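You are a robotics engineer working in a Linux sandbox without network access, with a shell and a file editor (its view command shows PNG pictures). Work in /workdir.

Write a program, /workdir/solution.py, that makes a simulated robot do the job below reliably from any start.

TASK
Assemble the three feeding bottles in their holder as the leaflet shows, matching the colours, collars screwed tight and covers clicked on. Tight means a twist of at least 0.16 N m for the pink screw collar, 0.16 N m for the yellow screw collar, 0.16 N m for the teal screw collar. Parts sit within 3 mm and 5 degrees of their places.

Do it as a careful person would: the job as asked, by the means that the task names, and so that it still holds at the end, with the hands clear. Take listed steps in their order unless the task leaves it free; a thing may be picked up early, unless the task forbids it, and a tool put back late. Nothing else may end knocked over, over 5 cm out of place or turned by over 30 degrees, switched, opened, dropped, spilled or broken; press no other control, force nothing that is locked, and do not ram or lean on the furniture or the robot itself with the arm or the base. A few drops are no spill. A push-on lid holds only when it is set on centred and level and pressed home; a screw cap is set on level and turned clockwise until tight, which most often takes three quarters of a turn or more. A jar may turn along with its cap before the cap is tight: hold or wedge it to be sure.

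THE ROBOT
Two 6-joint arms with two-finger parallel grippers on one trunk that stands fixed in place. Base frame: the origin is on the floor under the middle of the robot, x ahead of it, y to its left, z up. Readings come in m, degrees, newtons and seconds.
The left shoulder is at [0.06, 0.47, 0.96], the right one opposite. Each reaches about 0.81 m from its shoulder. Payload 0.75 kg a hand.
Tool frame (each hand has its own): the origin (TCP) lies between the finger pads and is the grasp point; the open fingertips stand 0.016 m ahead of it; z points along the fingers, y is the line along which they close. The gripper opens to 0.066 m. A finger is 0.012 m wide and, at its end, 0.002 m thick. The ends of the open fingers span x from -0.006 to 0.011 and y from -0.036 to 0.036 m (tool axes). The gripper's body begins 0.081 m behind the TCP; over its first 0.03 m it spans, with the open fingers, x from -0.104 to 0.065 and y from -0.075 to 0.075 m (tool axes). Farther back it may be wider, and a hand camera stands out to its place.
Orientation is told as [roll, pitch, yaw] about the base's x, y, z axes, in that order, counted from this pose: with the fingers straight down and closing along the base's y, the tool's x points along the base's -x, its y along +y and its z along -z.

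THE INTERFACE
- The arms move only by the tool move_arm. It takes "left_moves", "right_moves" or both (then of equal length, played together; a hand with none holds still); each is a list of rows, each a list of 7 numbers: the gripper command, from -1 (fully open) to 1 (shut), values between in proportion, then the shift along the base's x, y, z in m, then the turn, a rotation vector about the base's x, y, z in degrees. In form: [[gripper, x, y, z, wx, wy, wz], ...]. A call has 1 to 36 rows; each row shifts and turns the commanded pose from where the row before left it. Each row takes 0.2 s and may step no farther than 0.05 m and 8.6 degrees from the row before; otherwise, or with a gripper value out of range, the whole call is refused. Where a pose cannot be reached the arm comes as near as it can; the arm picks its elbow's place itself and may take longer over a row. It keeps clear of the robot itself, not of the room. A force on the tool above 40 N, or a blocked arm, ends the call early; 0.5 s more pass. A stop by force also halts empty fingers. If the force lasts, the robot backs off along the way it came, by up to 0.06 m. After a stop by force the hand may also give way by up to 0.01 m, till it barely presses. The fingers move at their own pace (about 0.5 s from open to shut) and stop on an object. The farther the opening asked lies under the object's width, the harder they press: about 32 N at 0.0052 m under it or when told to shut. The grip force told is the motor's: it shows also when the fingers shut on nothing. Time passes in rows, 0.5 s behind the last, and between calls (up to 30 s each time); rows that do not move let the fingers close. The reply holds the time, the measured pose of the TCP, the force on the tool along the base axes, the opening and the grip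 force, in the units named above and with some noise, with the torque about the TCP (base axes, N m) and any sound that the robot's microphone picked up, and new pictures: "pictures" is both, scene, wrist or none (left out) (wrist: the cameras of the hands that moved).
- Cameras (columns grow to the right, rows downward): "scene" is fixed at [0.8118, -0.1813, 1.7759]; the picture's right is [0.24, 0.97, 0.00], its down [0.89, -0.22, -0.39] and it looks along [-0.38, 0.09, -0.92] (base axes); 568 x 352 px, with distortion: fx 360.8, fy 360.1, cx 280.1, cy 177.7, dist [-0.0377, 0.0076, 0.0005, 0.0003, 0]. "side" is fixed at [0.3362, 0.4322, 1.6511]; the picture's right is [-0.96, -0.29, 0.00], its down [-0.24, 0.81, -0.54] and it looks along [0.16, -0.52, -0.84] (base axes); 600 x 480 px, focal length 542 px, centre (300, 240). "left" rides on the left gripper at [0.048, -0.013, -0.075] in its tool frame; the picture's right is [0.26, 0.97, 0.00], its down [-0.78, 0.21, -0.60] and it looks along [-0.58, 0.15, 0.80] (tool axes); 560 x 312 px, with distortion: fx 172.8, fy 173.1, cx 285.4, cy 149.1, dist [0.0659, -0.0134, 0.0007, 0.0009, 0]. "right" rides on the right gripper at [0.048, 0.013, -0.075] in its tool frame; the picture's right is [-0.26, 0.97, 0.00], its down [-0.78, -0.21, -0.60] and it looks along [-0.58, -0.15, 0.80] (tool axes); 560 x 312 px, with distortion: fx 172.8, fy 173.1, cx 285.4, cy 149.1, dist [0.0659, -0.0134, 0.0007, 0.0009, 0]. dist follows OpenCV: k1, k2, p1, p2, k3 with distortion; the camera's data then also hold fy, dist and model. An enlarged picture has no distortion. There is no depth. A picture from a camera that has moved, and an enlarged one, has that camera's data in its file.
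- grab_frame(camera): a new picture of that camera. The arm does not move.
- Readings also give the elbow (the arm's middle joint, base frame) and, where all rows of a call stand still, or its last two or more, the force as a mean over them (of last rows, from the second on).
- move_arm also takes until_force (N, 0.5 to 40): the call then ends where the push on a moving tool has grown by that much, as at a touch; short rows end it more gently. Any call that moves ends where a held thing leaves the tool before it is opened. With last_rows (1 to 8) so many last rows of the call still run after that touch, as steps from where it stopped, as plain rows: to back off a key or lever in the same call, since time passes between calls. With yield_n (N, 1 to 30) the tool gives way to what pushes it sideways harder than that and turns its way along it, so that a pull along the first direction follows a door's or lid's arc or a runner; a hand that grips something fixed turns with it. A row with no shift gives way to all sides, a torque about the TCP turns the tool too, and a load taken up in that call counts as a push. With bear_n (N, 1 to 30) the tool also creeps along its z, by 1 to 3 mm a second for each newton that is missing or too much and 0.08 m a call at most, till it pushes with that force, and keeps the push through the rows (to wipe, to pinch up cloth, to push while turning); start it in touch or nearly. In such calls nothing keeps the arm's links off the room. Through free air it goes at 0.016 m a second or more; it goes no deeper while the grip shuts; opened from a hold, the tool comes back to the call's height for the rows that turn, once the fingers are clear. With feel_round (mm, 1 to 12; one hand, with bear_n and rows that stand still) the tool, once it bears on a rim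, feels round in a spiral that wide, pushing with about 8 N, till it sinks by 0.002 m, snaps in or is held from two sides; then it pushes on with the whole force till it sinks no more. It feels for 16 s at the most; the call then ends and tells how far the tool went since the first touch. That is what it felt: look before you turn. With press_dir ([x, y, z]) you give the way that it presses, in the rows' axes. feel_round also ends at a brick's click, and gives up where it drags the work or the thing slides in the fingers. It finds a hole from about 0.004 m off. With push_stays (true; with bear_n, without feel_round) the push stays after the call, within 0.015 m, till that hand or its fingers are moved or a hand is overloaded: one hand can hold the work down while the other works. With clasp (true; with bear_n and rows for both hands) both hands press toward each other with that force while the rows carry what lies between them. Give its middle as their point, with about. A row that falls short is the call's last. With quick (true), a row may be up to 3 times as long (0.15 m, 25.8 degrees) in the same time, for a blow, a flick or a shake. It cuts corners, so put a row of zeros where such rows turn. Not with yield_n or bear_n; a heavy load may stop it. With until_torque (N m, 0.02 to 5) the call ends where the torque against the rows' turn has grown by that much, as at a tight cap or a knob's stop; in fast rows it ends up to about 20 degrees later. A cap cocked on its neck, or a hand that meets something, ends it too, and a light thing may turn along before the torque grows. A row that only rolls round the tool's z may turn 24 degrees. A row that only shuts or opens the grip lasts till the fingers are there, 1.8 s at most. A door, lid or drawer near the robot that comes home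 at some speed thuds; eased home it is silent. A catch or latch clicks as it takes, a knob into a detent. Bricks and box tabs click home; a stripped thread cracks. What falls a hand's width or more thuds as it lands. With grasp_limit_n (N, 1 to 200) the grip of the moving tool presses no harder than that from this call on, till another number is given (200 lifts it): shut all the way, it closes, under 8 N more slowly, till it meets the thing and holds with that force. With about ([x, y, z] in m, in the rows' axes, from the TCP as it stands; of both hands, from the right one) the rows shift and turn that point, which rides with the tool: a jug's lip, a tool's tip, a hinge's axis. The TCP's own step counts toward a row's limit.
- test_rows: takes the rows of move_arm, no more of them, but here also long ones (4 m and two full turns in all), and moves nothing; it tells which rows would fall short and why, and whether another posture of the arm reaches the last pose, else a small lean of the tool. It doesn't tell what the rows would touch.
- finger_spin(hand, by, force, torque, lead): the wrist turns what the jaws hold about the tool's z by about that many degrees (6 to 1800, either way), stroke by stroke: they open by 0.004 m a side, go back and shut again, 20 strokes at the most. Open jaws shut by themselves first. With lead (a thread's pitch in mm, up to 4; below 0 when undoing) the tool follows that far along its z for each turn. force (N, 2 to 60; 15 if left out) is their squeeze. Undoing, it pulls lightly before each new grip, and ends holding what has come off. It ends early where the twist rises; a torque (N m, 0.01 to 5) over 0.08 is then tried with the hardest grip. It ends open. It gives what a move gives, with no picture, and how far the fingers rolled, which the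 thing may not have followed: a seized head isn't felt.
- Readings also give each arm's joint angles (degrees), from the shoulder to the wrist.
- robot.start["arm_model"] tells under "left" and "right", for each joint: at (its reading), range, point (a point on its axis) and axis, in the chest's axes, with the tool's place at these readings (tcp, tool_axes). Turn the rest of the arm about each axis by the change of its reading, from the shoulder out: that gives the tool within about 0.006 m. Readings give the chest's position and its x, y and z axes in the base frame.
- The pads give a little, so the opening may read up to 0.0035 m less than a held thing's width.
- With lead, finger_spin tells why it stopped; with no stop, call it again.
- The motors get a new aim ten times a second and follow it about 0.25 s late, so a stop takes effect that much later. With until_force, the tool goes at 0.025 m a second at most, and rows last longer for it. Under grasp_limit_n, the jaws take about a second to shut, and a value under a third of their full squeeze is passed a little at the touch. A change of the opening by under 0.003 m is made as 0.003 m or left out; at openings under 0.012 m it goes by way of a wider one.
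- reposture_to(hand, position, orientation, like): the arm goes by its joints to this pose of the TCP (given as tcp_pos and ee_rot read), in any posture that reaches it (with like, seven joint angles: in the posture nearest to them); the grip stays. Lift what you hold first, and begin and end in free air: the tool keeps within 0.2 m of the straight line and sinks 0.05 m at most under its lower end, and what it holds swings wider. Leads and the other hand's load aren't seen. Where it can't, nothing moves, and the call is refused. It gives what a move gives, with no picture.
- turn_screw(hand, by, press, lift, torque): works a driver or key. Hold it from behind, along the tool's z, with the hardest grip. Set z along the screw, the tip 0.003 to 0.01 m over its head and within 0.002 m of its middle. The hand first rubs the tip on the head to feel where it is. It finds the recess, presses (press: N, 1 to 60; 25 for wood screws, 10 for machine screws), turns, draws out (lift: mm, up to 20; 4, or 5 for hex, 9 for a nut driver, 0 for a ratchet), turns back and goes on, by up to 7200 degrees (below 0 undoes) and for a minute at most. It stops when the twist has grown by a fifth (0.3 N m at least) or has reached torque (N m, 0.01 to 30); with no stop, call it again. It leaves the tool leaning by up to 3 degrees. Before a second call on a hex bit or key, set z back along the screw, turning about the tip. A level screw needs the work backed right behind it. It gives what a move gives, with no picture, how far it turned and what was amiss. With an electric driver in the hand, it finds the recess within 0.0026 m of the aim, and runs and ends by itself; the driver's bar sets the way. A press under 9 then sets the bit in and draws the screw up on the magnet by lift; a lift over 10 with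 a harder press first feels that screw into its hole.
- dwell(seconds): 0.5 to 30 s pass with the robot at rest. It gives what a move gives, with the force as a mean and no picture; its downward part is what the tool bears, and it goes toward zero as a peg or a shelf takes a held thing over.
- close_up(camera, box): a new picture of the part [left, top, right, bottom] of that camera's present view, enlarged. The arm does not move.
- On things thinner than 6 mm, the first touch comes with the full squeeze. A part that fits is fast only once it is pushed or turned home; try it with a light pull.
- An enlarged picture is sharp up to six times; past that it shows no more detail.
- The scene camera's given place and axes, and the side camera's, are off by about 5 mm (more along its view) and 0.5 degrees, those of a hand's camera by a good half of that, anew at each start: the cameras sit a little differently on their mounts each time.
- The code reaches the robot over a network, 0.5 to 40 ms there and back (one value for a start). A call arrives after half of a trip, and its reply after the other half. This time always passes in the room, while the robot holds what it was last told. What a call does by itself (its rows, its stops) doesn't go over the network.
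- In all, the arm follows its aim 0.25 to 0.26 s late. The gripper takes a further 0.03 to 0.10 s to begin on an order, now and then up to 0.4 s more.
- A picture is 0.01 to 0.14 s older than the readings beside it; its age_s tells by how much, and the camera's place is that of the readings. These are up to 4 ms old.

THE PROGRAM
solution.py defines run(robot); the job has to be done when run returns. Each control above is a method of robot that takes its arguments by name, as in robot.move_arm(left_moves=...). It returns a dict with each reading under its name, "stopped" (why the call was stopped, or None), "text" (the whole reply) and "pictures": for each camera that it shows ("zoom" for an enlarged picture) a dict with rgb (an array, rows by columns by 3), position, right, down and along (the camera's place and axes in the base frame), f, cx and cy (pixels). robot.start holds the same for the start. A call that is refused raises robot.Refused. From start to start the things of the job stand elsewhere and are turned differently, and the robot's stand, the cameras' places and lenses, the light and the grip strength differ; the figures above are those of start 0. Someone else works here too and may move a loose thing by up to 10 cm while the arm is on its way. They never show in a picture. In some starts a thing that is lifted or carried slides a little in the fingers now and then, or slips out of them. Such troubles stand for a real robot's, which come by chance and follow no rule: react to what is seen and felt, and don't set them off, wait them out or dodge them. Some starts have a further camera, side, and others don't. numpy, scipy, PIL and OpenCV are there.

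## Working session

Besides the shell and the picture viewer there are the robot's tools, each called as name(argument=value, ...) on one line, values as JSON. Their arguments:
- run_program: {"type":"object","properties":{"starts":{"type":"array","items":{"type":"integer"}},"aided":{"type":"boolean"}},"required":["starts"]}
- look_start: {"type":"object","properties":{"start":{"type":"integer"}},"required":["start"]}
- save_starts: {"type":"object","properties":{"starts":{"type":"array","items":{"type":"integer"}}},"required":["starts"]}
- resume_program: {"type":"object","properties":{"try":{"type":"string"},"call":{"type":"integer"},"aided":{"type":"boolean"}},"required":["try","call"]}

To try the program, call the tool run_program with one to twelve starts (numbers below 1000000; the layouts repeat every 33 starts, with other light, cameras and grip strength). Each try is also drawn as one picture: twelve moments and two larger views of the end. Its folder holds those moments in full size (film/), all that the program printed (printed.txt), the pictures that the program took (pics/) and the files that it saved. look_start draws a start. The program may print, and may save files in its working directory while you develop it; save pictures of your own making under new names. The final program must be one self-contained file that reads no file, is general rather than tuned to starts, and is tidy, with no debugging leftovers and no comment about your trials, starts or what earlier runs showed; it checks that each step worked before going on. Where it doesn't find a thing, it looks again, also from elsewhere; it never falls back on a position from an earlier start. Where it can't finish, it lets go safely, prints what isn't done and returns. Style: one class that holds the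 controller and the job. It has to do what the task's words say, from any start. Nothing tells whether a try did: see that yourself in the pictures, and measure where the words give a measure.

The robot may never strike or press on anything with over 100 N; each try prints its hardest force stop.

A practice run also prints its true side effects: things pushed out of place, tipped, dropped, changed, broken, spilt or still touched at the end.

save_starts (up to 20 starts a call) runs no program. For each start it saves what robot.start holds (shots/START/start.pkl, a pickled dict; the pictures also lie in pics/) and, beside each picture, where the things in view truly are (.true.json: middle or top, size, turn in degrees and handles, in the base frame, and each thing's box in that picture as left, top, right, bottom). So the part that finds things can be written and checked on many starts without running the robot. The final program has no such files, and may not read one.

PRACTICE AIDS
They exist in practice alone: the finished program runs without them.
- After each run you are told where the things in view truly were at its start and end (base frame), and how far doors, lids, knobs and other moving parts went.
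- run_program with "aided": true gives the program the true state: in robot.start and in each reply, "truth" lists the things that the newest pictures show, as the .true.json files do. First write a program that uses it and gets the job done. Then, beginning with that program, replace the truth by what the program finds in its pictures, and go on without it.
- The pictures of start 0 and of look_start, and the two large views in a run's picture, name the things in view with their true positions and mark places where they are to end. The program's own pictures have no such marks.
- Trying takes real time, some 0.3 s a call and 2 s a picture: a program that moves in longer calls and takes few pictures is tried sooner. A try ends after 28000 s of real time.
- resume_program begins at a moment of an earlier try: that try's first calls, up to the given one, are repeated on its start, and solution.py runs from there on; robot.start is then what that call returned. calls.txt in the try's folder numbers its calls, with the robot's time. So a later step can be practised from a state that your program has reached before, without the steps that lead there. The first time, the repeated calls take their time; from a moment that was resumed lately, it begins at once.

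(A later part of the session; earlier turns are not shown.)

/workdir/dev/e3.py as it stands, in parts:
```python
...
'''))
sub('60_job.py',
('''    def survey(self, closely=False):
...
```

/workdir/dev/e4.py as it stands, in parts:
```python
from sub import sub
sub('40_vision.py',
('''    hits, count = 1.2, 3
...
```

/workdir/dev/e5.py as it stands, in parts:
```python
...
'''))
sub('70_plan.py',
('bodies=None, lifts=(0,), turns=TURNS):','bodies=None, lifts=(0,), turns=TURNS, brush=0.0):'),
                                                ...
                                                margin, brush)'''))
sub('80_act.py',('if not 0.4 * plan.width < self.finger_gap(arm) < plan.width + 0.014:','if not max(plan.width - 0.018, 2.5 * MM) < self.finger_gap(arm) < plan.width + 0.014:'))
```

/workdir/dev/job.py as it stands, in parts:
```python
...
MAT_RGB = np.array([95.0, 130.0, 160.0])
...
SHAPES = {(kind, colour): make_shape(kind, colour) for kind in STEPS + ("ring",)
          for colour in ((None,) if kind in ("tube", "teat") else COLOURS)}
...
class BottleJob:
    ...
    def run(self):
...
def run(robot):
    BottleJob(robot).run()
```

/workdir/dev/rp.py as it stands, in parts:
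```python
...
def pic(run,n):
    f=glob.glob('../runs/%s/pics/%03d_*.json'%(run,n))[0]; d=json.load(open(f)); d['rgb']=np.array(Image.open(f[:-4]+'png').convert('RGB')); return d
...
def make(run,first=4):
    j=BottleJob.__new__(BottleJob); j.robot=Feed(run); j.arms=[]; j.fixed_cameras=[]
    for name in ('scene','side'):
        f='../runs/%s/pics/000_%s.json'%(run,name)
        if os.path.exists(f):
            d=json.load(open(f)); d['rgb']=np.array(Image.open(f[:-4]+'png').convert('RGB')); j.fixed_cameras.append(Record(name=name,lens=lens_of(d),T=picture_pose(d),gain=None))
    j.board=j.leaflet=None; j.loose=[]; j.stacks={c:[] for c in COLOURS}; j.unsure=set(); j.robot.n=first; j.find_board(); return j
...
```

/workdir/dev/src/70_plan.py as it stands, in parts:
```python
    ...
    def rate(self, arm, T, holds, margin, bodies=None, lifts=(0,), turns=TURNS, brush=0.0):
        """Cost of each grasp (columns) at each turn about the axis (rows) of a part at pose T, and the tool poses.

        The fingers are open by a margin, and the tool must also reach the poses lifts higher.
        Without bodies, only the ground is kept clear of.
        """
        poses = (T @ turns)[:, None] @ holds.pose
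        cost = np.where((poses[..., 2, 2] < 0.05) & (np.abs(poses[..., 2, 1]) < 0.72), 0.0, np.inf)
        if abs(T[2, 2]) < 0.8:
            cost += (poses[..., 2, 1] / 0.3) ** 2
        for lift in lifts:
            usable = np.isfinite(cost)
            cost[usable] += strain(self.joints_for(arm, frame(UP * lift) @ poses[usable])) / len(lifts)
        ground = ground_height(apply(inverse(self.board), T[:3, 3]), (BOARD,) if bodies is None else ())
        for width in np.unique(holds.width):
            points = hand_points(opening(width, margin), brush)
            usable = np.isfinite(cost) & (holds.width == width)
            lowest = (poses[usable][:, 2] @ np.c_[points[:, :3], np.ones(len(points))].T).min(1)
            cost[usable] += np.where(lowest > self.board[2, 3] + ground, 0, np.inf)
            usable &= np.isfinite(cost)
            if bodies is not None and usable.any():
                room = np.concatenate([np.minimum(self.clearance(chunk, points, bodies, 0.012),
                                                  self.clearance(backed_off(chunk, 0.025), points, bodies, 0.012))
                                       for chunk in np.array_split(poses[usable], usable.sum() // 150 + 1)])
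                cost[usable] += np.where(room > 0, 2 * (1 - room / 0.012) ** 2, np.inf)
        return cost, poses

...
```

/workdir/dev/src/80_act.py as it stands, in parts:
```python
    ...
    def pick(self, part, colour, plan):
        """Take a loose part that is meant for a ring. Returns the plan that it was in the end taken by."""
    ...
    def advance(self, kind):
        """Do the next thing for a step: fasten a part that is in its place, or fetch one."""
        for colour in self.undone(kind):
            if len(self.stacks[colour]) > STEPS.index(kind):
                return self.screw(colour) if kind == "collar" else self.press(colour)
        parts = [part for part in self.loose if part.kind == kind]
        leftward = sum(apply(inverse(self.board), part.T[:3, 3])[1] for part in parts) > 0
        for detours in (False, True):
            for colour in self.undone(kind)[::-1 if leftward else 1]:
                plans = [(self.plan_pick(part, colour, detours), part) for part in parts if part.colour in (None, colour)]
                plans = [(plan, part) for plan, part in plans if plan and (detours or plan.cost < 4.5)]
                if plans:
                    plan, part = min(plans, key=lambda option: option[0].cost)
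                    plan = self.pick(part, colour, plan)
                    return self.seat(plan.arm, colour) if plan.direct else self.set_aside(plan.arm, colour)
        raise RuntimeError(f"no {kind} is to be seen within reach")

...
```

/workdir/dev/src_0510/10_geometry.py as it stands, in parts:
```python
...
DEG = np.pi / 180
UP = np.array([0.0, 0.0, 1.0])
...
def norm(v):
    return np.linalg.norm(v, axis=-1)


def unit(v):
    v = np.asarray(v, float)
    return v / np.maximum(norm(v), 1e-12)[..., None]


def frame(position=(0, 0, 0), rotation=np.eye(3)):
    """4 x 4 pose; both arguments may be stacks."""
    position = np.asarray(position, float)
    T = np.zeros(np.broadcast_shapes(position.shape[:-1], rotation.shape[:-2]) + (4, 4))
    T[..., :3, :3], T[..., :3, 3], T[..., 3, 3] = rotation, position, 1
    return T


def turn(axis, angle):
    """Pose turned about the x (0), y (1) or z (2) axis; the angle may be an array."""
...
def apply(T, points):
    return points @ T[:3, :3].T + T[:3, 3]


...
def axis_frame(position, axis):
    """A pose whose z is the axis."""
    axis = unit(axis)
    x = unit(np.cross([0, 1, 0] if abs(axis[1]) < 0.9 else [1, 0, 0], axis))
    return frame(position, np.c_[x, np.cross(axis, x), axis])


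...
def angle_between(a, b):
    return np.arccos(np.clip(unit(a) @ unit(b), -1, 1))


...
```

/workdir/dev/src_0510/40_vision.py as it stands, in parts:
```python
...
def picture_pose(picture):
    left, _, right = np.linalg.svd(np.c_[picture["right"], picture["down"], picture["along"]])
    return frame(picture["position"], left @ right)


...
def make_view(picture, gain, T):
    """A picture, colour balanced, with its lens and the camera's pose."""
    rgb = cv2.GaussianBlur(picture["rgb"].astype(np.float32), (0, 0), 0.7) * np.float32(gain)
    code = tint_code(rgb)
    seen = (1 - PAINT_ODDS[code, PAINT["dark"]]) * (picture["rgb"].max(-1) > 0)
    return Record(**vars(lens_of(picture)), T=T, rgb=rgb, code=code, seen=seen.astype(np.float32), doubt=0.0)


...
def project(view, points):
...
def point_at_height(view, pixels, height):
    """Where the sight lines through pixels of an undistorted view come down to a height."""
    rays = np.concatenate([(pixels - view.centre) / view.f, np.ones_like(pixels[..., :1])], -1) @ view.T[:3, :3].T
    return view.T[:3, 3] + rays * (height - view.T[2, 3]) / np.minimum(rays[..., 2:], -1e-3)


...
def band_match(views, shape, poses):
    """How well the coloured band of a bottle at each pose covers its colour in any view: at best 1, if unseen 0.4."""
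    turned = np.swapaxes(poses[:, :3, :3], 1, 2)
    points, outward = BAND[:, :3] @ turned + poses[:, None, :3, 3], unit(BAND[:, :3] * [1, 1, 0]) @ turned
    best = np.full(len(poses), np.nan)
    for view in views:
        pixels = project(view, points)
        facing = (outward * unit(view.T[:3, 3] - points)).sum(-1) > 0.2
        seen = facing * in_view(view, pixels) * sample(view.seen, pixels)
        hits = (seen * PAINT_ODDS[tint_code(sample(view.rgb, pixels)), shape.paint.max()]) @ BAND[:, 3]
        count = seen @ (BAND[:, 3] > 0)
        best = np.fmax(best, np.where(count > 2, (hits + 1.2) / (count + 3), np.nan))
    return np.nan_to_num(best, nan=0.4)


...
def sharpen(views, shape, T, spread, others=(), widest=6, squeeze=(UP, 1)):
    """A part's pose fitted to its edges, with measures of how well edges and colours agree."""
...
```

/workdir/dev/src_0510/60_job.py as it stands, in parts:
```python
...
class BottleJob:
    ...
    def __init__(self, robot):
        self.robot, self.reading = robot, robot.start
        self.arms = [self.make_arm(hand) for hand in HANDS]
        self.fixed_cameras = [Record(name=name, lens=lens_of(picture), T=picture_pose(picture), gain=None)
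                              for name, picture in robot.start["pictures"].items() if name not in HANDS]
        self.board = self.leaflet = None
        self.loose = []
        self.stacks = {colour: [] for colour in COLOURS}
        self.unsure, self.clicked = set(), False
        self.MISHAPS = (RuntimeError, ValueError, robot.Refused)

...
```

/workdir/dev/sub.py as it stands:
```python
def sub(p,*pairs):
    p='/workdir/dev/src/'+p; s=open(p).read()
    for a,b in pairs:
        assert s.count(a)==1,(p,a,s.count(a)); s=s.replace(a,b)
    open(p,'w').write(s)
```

```bash
cd /workdir/dev; cat src/30_shapes.py; grep -n "axis_frame" src/* *.py | grep -v "^job.py\|solution" | cut -c1-80; cd ../runs; cut -c1-190 024_start103/log.txt | grep -v "sighting\|board\|track" | head -70
```

```text
# ---------------------------------------------------------------- shapes

GRAIN = 0.25 * MM
GLASS_FLOOR = (24.5 * MM, 3 * MM)


def lathe(paint, profile, anchor=None):
    """A turned shape from its section: (radius, height[, paint from here on]) in mm, anticlockwise."""
    start = np.array([corner[:2] for corner in profile]) * MM
    end = np.roll(start, -1, 0)
    along = unit(end - start)
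    radius, height = start.max(0)
    section = np.zeros((int(height / GRAIN) + 4, int(radius / GRAIN) + 3), np.uint8)
    cv2.fillPoly(section, [np.int32((start / GRAIN + [0, 1]) * 16)], 1, shift=4)
    section[0] = 0
    envelope = np.maximum.accumulate(section[:, ::-1], 1)[:, ::-1]
    field = cv2.distanceTransform(1 - envelope, cv2.DIST_L2, 5) - cv2.distanceTransform(envelope, cv2.DIST_L2, 5)
    opaque = section.copy()
    if paint == "glass":
        band = next(index for index, corner in enumerate(profile) if len(corner) > 2)
        opaque[:] = 0
        opaque[int(start[band, 1] / GRAIN):int(end[band, 1] / GRAIN), -9:-2] = 1
    skin = [circle(*(a + (b - a) * share), int(1000 * max(a[0], b[0])) + 4)
            for a, b in zip(start, end) if b[1] > a[1]
            for share in np.linspace(0, 1, int(norm(b - a) / 0.008) + 2)]
    return Record(start=start, end=end, along=along, normal=np.c_[along[:, 1], -along[:, 0]],
                  paint=np.array([PAINT[corner[2] if len(corner) > 2 else paint] for corner in profile]),
                  main_paint=PAINT[paint], radius=radius, height=height, section=section, opaque=opaque,
                  field=field * GRAIN, middle=UP * height / 2, anchor=UP * (anchor * MM if anchor else height / 2),
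                  skin=np.unique(np.vstack(skin).round(5), axis=0), stencils={})


def circle(radius, height, count):
    angle = np.arange(count) * 2 * np.pi / count
    return np.c_[radius * np.cos(angle), radius * np.sin(angle), np.full(count, height)]


def section_cells(shape, points):
    row = np.clip(points[..., 2] / GRAIN + 1.5, 0, shape.section.shape[0] - 1).astype(int)
    column = np.minimum(np.hypot(points[..., 0], points[..., 1]) / GRAIN + 0.5, shape.section.shape[1] - 1)
    return row, column.astype(int)


def shape_distance(shape, points):
    """Distance of points (in the shape's frame) from its outside; negative within."""
    radial = np.maximum(np.hypot(points[..., 0], points[..., 1]) - shape.radius, 0)
    axial = np.maximum(np.abs(points[..., 2] - shape.height / 2) - shape.height / 2, 0)
    inner = shape.field[section_cells(shape, points)]
    return np.where(radial + axial > 0, np.hypot(radial + np.maximum(inner, 0), axial), inner)


def box_distance(points, middle, half):
    outside = np.abs(points - middle) - half
    return norm(np.maximum(outside, 0)) + np.minimum(outside.max(-1), 0)


def make_shape(kind, colour):
    if kind == "bottle":
        return lathe("glass", [(0, 0), (22.5, 0), (24.8, 2), (25, 70, colour), (25.1, 82), (23, 89), (18.7, 95),
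                               (18.7, 106), (15.6, 106), (15.6, 96), (0, 96)])
    if kind == "tube":
        return lathe("blue", [(0, 0), (2.8, 0), (3.9, 1.2), (3.9, 61), (15.2, 71.2), (15.2, 76.2), (18.1, 76.2),
                              (18.1, 78.8), (12.8, 78.8), (12.8, 87.2), (9.8, 87.2), (9.8, 76), (0, 66)], anchor=76)
    if kind == "teat":
        return lathe("cream", [(13.5, 0), (18.3, 0), (18.3, 2.5), (15.1, 2.5), (15.1, 11), (14, 17), (10.5, 23),
                               (6.5, 27.5), (5.2, 31), (5.9, 36), (5.2, 39.7), (3, 42.3), (0, 43), (0, 28),
                               (13.5, 14)], anchor=14)
    if kind == "collar":
        return lathe(colour, [(19.7, 0), (23.6, 0), (23.6, 17), (20, 17), (20, 23), (15.75, 23), (15.75, 16.7),
                              (19.7, 16.7)])
    if kind == "cover":
        return lathe("pale " + colour, [(20.5, 0), (23.1, 0), (22.5, 31), (20.6, 41), (15.9, 47), (0, 47), (0, 44),
                                        (20.5, 30)])
    return lathe("white", [(25.3, 0), (30.2, 0), (30.2, 14, colour), (30.7, 14, colour), (30.7, 23.3, colour),
                           (28, 23.3), (25.3, 20.5)])


SHAPES = {(kind, colour): make_shape(kind, colour) for kind in STEPS + ("ring",)
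          for colour in ((None,) if kind in ("tube", "teat") else COLOURS)}
# Circles of points on a bottle's coloured band (weight 1) and on the clear wall beside it.
BAND = np.vstack([np.c_[circle(radius * MM, height * MM, 24), np.full(24, weight)] for radius, height, weight in
                  ((25, 66, -1.5), (25, 72, 1), (25, 76, 1), (25, 80, 1), (24, 86, -1.5))])
# How each kind of part can rest: its usual tilt from upright, and the range on uneven ground (degrees).
# Tilts under 60 degrees need something to lean on.
RESTS = {"bottle": ((0, 0, 0), (90, 81, 99)),
         "tube": ((0, 0, 0), (79, 67, 91), (44, 36, 60), (180, 180, 180)),
         "teat": ((0, 0, 0), (25, 16, 31), (111, 99, 126)),
         "collar": ((0, 0, 0), (20, 14, 26), (90, 90, 90), (180, 180, 180)),
         "cover": ((0, 0, 0), (20, 14, 26), (91, 79, 103), (180, 180, 180))}

# The work board, from the middle of its mat: boxes as (middle, half size), and the holder's rings.
BOARD_THICKNESS = 0.012
TABLE = (np.array([0.14, 0, -0.012]), np.array([0.345, 0.605, 0]))
BOARD = (np.array([0, 0, -0.006]), np.array([0.16, 0.35, 0.006]))
HOLDER = (np.array([0.025, 0, 0.00375]), np.array([0.042, 0.122, 0.00375]))
JIG = (np.array([0.025, 0, 0.004]), np.array([0.054, 0.134, 0.004]))
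RACK = (np.array([0.1, 0.22, 0.021]), np.array([0.016, 0.086, 0.021]))
RING_PLACES = {colour: frame([0.025, 0.08 * (1 - index), 0.009]) for index, colour in enumerate(COLOURS)}
LEAFLET_SIZE, LEAFLET_SLOPE = (0.3, 0.42), 61 * DEG


def ground_height(points, supports):
    """Height of the table, or of the supports on it, under points given in the board's frame."""
    ground = np.full(points.shape[:-1], -BOARD_THICKNESS)
    for middle, half in supports:
        ground[(np.abs(points - middle) < half - 2 * MM)[..., :2].all(-1)] = middle[2] + half[2]
    return ground


def resting_pose(shape, anchor, heading, tilts, board, supports=None):
    """Of these tilts, the one at which the shape lies lowest over the anchor, on the supports or on level ground."""
    poses = frame(anchor) @ turn(2, heading) @ turn(1, np.asarray(tilts) * DEG) @ frame(-shape.anchor)
    local = inverse(board) @ poses
    points = shape.skin @ np.swapaxes(local[:, :3, :3], 1, 2) + local[:, None, :3, 3]
    if supports is None:
        ground = ground_height(apply(inverse(board), anchor), (BOARD, JIG))
    else:
        ground = ground_height(points, supports)
    poses[:, 2, 3] += (ground - points[..., 2]).max(1)
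    return poses[np.argmin(poses[:, 2, 3] + poses[:, 2, 2] * 0.8 * shape.anchor[2])]
src/10_geometry.py:68:def axis_frame(position, axis):
ba2.py:6:    return s,axis_frame(np.array(t['centre'])-a*s.height/2,a)
vis.py:15:def axis_frame(p,a):
  33    65  ===== calibrated real 125 cpu 7
  51    75  surveyed 15 of 15 pcov:t1/q0.86 ycov:t1/q0.82 tcov:t1/q0.81 tcol:t0/q0.84 pcol:t0/q0.82 tub:t79/q0.85 ycol:t0/q0.79 pbot:t88/q0.49 tub:t79/q0.77 ybot:t0/q0.50 tea:t23/q0.57 tbot:
  51    75  hardest tube 0.715 [141.6 200.1  19. ]
  51    75  plan left 25.996 False 9.000 98.000
  53   100  locate tube d [-1.   0.3 -0.3 -0.5 -0.1 -0.4] 0.89 0.94 at [140.6 200.4  18.7] tilt 78.9
  55   101  locate tube d [-0.   0.1 -0.2 -0.  -0.  -0. ] 0.77 0.95 at [140.6 200.5  18.5] tilt 78.9
  60   110  gripped 7.800 14.900 [-0.02  -0.117  0.737]
  62   112  MISHAP a tube is not in the fingers @ pick:1765 inspect:1647
  82   125  surveyed 15 of 15 pcov:t1/q0.83 tcov:t1/q0.81 ycov:t1/q0.81 tcol:t0/q0.84 pcol:t0/q0.82 ycol:t0/q0.79 tub:t79/q0.83 pbot:t87/q0.46 tub:t79/q0.75 ybot:t0/q0.51 tea:t23/q0.56 tbot:
  82   125  hardest tube 0.712 [139.  202.5  18.6]
  82   125  plan left 27.460 False 9.000 90.000
  84   146  locate tube d [-0.9  0.5 -0.  -0.1 -0.  -0.1] 0.85 0.93 at [138.1 203.   18.6] tilt 78.9
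  86   147  locate tube d [ 0.1 -0.3  0.1 -0.2 -0.  -0. ] 0.75 0.96 at [138.2 202.7  18.7] tilt 78.8
  91   153  gripped 1.700 13.700 [-0.2 -1.5  0.7]
  91   153  MISHAP the fingers do not meet a tube @ pick:1759
 110   164  surveyed 15 of 15 pcov:t1/q0.85 ycov:t1/q0.83 tcov:t1/q0.81 tcol:t0/q0.84 pcol:t0/q0.83 tub:t79/q0.84 ycol:t0/q0.78 tub:t79/q0.78 pbot:t87/q0.45 ybot:t0/q0.51 tea:t23/q0.58 tbot:
 110   164  hardest tube 0.712 [139.9 203.9  18.3]
 110   164  plan left 26.670 False 9.000 98.000
 112   187  locate tube d [-0.9  0.2 -0.1 -0.2 -0.1 -0.3] 0.90 0.95 at [139.  204.1  18.2] tilt 79.1
 114   188  locate tube d [ 0.2  0.2 -0.1 -0.   0.   0. ] 0.81 0.97 at [139.2 204.3  18.2] tilt 79.1
 116   192  gripped 1.500 13.900 [ 2.9 -0.8  2.9]
 116   192  MISHAP the fingers do not meet a tube @ pick:1759
 135   203  surveyed 15 of 15 ycov:t2/q0.83 pcov:t1/q0.84 tcov:t1/q0.80 tcol:t0/q0.84 pcol:t0/q0.81 ycol:t0/q0.78 tub:t79/q0.82 tub:t79/q0.78 pbot:t87/q0.45 ybot:t0/q0.49 tea:t23/q0.59 tbot:
 135   203  hardest tube 0.713 [141.9 204.8  18.3]
 135   203  plan left 24.408 False 9.000 94.000
 137   223  locate tube d [-0.9  0.3 -0.1 -0.4 -0.1 -0.3] 0.89 0.92 at [141.  205.2  18.2] tilt 79.1
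 139   225  locate tube d [ 0.1 -0.1  0.1  0.1  0.   0. ] 0.82 0.96 at [141.1 205.1  18.4] tilt 79.2
 141   227  gripped 1.400 24.200 [ 2.1 -0.6  2.4]
 141   227  MISHAP the fingers do not meet a tube @ pick:1759
 160   239  surveyed 15 of 15 pcov:t1/q0.84 ycov:t2/q0.82 tcov:t1/q0.81 tcol:t0/q0.85 pcol:t0/q0.82 ycol:t0/q0.78 tub:t79/q0.82 tub:t79/q0.78 pbot:t88/q0.45 ybot:t0/q0.51 tea:t23/q0.57 tbot:
 160   239  hardest tube 0.711 [141.  207.2  18.4]
 160   239  plan left 23.485 False 21.000 90.000
 162   261  locate tube d [-1.1  0.2 -0.2 -1.5  0.  -0.4] 0.86 0.90 at [139.9 207.4  18.2] tilt 78.9
 164   262  locate tube d [0.2 0.1 0.1 0.2 0.  0.2] 0.82 0.98 at [140.1 207.4  18.3] tilt 79.0
 169   267  gripped 19.600 11.800 [1.1 1.8 0.6]
 171   270  MISHAP stopped in row 3 (left hand): the held thing left the tool; the commanded pose is now the measured one @ pick:1764 lift_clear:1772 lift:1154 move_line:1118 move_through:11
 190   281  surveyed 15 of 15 ycov:t2/q0.84 pcov:t1/q0.84 tcov:t1/q0.82 tcol:t0/q0.85 pcol:t0/q0.82 tub:t79/q0.82 ycol:t0/q0.76 tub:t79/q0.80 pbot:t87/q0.44 ybot:t0/q0.50 tea:t23/q0.57 tbot:
 190   281  hardest tube 0.711 [142.6 209.9  18.5]
 190   281  plan left 23.139 False 9.000 90.000
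 192   303  locate tube d [-2.5  0.1 -0.1 -0.2  0.   0. ] -0.05 0.40 at [140.1 210.   18.5] tilt 79.5
 192   303  MISHAP a tube is not where it was seen @ pick:1742 locate:1633
 211   312  surveyed 15 of 15 pcov:t1/q0.85 ycov:t2/q0.83 tcov:t1/q0.80 tcol:t0/q0.85 pcol:t0/q0.82 pbot:t88/q0.49 tub:t79/q0.82 ycol:t0/q0.76 tub:t79/q0.78 ybot:t0/q0.50 tea:t23/q0.57 tbot:
 211   312  hardest tube 0.711 [142.6 209.9  18.6]
 211   312  plan left 23.048 False 21.000 90.000
 213   337  locate tube d [-1.   0.1  0.3 -1.   0.  -0.3] 0.87 0.93 at [141.6 209.9  18.9] tilt 78.8
 215   338  locate tube d [-0.1  0.2  0.1 -0.   0.   0. ] 0.82 0.97 at [141.5 210.1  19. ] tilt 78.7
 219   342  gripped 0.000 17.500 [ 2.1  2.7 -1.9]
 219   342  MISHAP the fingers do not meet a tube @ pick:1759
 219   342  end real 797 cpu 114
```

```bash
cd /workdir/dev; cp -r src src_0640; cat > e1.py <<'EOF'
from sub import sub
sub('40_vision.py',('''    """How well the coloured band of a bottle at each pose covers its colour in any view: at best 1, if unseen 0.4."""''',
'''    """How well the coloured band of a bottle at each pose covers its colour in any view, at best 1.

    A band that is not seen counts little, unless the bottle is seen end on, where it cannot show.
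    """'''),
('''    best = np.full(len(poses), np.nan)
    for view in views:
        pixels = project(view, points)
        facing = (outward * unit(view.T[:3, 3] - points)).sum(-1) > 0.2
''','''    best, end_on = np.full(len(poses), np.nan), True
    for view in views:
        pixels = project(view, points)
        facing = (outward * unit(view.T[:3, 3] - points)).sum(-1) > 0.25
        end_on &= facing.mean(1) < 0.2
'''),
('''    return np.nan_to_num(best, nan=0.4)
''','''    return np.fmax(np.nan_to_num(best, nan=0.4), 0.6 * end_on)
'''))
EOF
python e1.py; grep -n -A8 "^def axis_frame" src/10_geometry.py; python build.py; cat > rp2.py <<'EOF'
from rp import *
j=make('025_start130')
for n in (142,144,168,170,192,269):
    p=pic('025_start130',n); v=make_view(p,1,picture_pose(p)); g=MAT_RGB/np.median(v.rgb[100:140,100:160].reshape(-1,3),0) if n==142 else g
    v=make_view(p,g,picture_pose(p)); v.doubt=.3
    sh=SHAPES['bottle','teal']; P=point_at_height(v,np.array([280,168.]),.752+.106)
    fs=[sharpen([v],sh,frame([P[0],P[1],.752])@turn(2,h)@turn(1,t),[.01,.01,.01,.1,.1,.1],(),6) for h,t in [(0,0)]+[(h,.08) for h in range(6)]]
    f=max(fs,key=lambda f:f.support); print(n,'%.2f %.2f'%(f.support,f.share),band_match([v],sh,f.T[None]),np.degrees(angle_between(f.T[:3,2],v.T[:3,3]-apply(f.T,UP*.076))).round())
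EOF
python rp2.py
```

```text
68:def axis_frame(position, axis):
69-    """A pose whose z is the axis."""
70-    axis = unit(axis)
71-    x = unit(np.cross([0, 1, 0] if abs(axis[1]) < 0.9 else [1, 0, 0], axis))
72-    return frame(position, np.c_[x, np.cross(axis, x), axis])
73-
74-
75-def respun(T, like):
76-    """Pose T, turned about its own z to lie closest to another pose."""
142 0.86 0.15 [0.6] 10.0
144 0.79 0.03 [0.6] 12.0
168 0.86 0.22 [0.6] 8.0
170 0.87 0.03 [0.6] 13.0
192 0.86 0.17 [0.6] 8.0
269 0.85 0.16 [0.6] 9.0
```

```bash
cd /workdir/dev; cat > e1.py <<'EOF'
from sub import sub
sub('40_vision.py',
('''    best, end_on = np.full(len(poses), np.nan), True
''','''    best = np.full(len(poses), np.nan)
'''),
('''.sum(-1) > 0.25
        end_on &= facing.mean(1) < 0.2
''','''.sum(-1) > 0.2
        unseen = np.where(facing.mean(1) < 0.23, 0.7, 0.4)
'''),
('(hits + 1.2) / (count + 3)','(hits + 3 * unseen) / (count + 3)'),
('''    return np.fmax(np.nan_to_num(best, nan=0.4), 0.6 * end_on)
''','''    return np.where(np.isnan(best), unseen, best)
'''))
sub('10_geometry.py',('''def axis_frame(position, axis):
    """A pose whose z is the axis."""
    axis = unit(axis)
    x = unit(np.cross([0, 1, 0] if abs(axis[1]) < 0.9 else [1, 0, 0], axis))
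    return frame(position, np.c_[x, np.cross(axis, x), axis])


''',''))
sub('60_job.py',('''        self.loose = []
''','''        self.loose, self.failed_grasps = [], []
'''))
sub('70_plan.py',('''            cost += (poses[..., 2, 1] / 0.3) ** 2
''','''            cost += (poses[..., 2, 1] / 0.3) ** 2
        for failed in self.failed_grasps:
            alike = (poses[..., :3, :3] * failed[:3, :3]).sum((-1, -2)) > 1 + 2 * np.cos(18 * DEG)
            cost += 1.5 * (alike & (norm(poses[..., :3, 3] - failed[:3, 3]) < 0.012))
'''))
sub('80_act.py',('''                    plan = self.pick(part, colour, plan)
''','''                    self.failed_grasps.append(plan.pose)
                    plan = self.pick(part, colour, plan)
                    self.failed_grasps.pop()
'''))
EOF
python e1.py; python build.py; python rp2.py; cat s1.py; cat u10.py; cat src/10_geometry.py | sed -n 60,125p
```

```text
142 0.89 0.15 [0.7] 10.0
144 0.83 0.03 [0.7] 12.0
168 0.90 0.22 [0.7] 8.0
170 0.90 0.03 [0.7] 13.0
192 0.90 0.17 [0.7] 8.0
269 0.89 0.16 [0.7] 9.0
from devjob import *
from u3 import outline, report, trueB
from montage import montage
import sys
def load_survey(path):
    d=load(path)
    for v in d['views']:
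        v.rgb=cv2.imdecode(v.rgb,1).astype(np.float32); v.seen=cv2.imdecode(v.seen,0).astype(np.float32)/255; v.code=tint_code(v.rgb)
    return d
def crop(view,finds,place,half=45,scale=4):
    c=project(view,place).astype(int); im=outline(view,finds,scale)
    return im[max(0,(c[1]-half)*scale):(c[1]+half)*scale,max(0,(c[0]-half)*scale):(c[0]+half)*scale]
if __name__=='__main__':
    d=load_survey('../runs/021_start105/v/0049_survey.pkl'); B=d['board']; V=d['views']; shape=SHAPES['tube',None]
    place=apply(B,np.array([.103,.147,.018]))
    ims=[]
    for p in (place,apply(B,np.array([.103,.147,.076]))):
      for s,T in search(V,'tube',shape,p,.018,B):
        f=sharpen(V,shape,T,rest_spread(T)); print('%.0f'%s,np.degrees(np.arccos(T[2,2])).round(),apply(inverse(B)@f.T,shape.anchor).round(3),'%.2f %.2f %.0f'%(f.share,f.support,f.score))
    for v in V:
        print([apply(inverse(B),b).round(3)[:2] for b in blobs(v,shape.main_paint,B[2,3]+.018,7)])
    T=frame(apply(B,np.array([.103,.147,0])))
    f=sharpen(V,shape,T,rest_spread(T)); print(f.share,f.support,f.score,apply(inverse(B),f.T[:3,3]))
    montage([crop(v,[f],apply(T,shape.middle),60,3) for v in V],2,'v/m1.png')
from u8 import *
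def describe(j,p,pl):
    G=inverse(p.T)@pl.pose; tip=apply(G,UP*.016); pts=hand_points(opening(pl.width,pl.margin)); pts[:,3]=0; pts[:,4]=1
    return f"{pl.arm.name[0]}{pl.cost:.1f} w{pl.width*1e3:.0f} m{pl.margin*1e3:.0f} tip(r{np.hypot(*tip[:2])*1e3:.0f},h{tip[2]*1e3:.0f}) room{j.clearance(pl.pose[None],pts)[0]*1e3:.1f} q{np.degrees(j.joints_for(pl.arm,pl.pose))[[1,2,4]].round().astype(int)}"
if __name__=='__main__':
  for i in map(int,sys.argv[1:]):
    j,p=setup(i); o=f'{i} {p.kind}:'; t0=time.time()
    for dx in (-5,0,5):
        for a in j.arms: a.errors[6]=dx*MM
        pl=j.plan_pick(p,p.colour or 'pink'); o+=' | '+(describe(j,p,pl) if pl else 'FAIL')
    print(o,'%.0fs'%(time.time()-t0),flush=True)
    """Shift and rotation vector, in world axes, that take T0 to T."""
    return np.r_[T[:3, 3] - T0[:3, 3], Rotation.from_matrix(T[:3, :3] @ T0[:3, :3].T).as_rotvec()]


def displaced(T, step):
    return frame(T[:3, 3] + step[:3], rotation(step[3:]) @ T[:3, :3])


def respun(T, like):
    """Pose T, turned about its own z to lie closest to another pose."""
    M = T[:3, :3].T @ like[:3, :3]
    return T @ turn(2, np.arctan2(M[1, 0] - M[0, 1], M[0, 0] + M[1, 1]))


def angle_between(a, b):
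    return np.arccos(np.clip(unit(a) @ unit(b), -1, 1))


# ---------------------------------------------------------------- the arm

UPPER_ARM, FOREARM, HAND_LENGTH = np.array([0.06, 0.0, 0.3]), 0.3, 0.2
JOINT_STIFFNESS = np.array([65, 400, 340, 16, 55, 16])


def forward(q):
    """Tool pose, seen from the shoulder, for joint angles q (..., 6)."""
    q = np.moveaxis(np.asarray(q), -1, 0)
    return (turn(2, q[0]) @ turn(1, q[1]) @ frame(UPPER_ARM) @ turn(1, q[2]) @ frame(UP * FOREARM)
            @ turn(2, q[3]) @ turn(1, q[4]) @ turn(2, q[5]) @ frame(UP * HAND_LENGTH))


def solve_joints(T):
    """Elbow-up joint angles for tool poses seen from the shoulder; NaN where out of reach."""
    wrist = T[..., :3, 3] - HAND_LENGTH * T[..., :3, 2]
    upper, crook = norm(UPPER_ARM), np.arctan2(UPPER_ARM[0], UPPER_ARM[2])
    cosine = (norm(wrist) ** 2 - upper ** 2 - FOREARM ** 2) / (2 * upper * FOREARM)
    bend = np.arccos(np.where(np.abs(cosine) < 1, cosine, np.nan))
    waist = np.arctan2(wrist[..., 1], wrist[..., 0])
    shoulder = (np.arctan2(norm(wrist[..., :2]), wrist[..., 2]) - crook
                - np.arctan2(FOREARM * np.sin(bend), upper + FOREARM * np.cos(bend)))
    M = turn(1, -shoulder - bend - crook) @ turn(2, -waist) @ T
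    return np.stack([waist, shoulder, bend + crook, np.arctan2(M[..., 1, 2], M[..., 0, 2]),
                     np.arccos(np.clip(M[..., 2, 2], -1, 1)), np.arctan2(M[..., 2, 1], -M[..., 2, 0])], -1)


def jacobian_of(q):
    return np.array([difference(T, forward(q)) for T in forward(q + np.eye(6) * 1e-5)]).T / 1e-5


def tool_pose(position, heading, tilt, roll=0.0):
    """Fingers down, then tilted toward the heading; at roll 0 the hand camera is underneath."""
    return frame(position) @ turn(2, heading) @ turn(1, np.pi - tilt) @ turn(2, roll)


def bend(q, force):
    """How far the soft joints must be commanded beyond posture q for the tool to exert a force."""
    return jacobian_of(q)[:3].T @ force / JOINT_STIFFNESS


def dead_band(q):
    """Half the play that friction leaves between each joint and its command."""
    return np.array([0.08, 0.58 + 1.02 * abs(np.sin(q[1] + 0.2)), 0.25, 0.12, 0.12, 0.08]) * DEG
```

```bash
cd /workdir/dev; cat stub.sh; free -m; python - <<'EOF'
import resource,subprocess
subprocess.run('python rp.py 025_start130 48; python u10.py 4',shell=True); print(resource.getrusage(resource.RUSAGE_CHILDREN).ru_maxrss/1024)
EOF
df -h /workdir | tail -1; du -sh ../runs
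```

```text
printf "import sys\nsys.path.insert(0,'/workdir/dev')\nfrom devjob import *\ndef run(robot): main(robot,lambda j:j.run(),cap=$1)\n" > /workdir/solution.py
               total        used        free      shared  buff/cache   available
Mem:            3984         386        3439          13         431        3598
Swap:              0           0           0
4 tube: | l27.2 w9 m4 tip(r14,h74) room-0.9 q[66 37 41] | l26.4 w9 m4 tip(r14,h74) room-0.9 q[65 40 39] | l26.0 w9 m4 tip(r14,h74) room-0.9 q[63 43 37] 5s
189.82421875
/dev/vda        252G  9.0G   73G  11% /
7.1G	../runs
```

```bash
cd /workdir/dev; sh stub.sh 1800; cat ../solution.py
```

```text
import sys
sys.path.insert(0,'/workdir/dev')
from devjob import *
def run(robot): main(robot,lambda j:j.run(),cap=1800)
```

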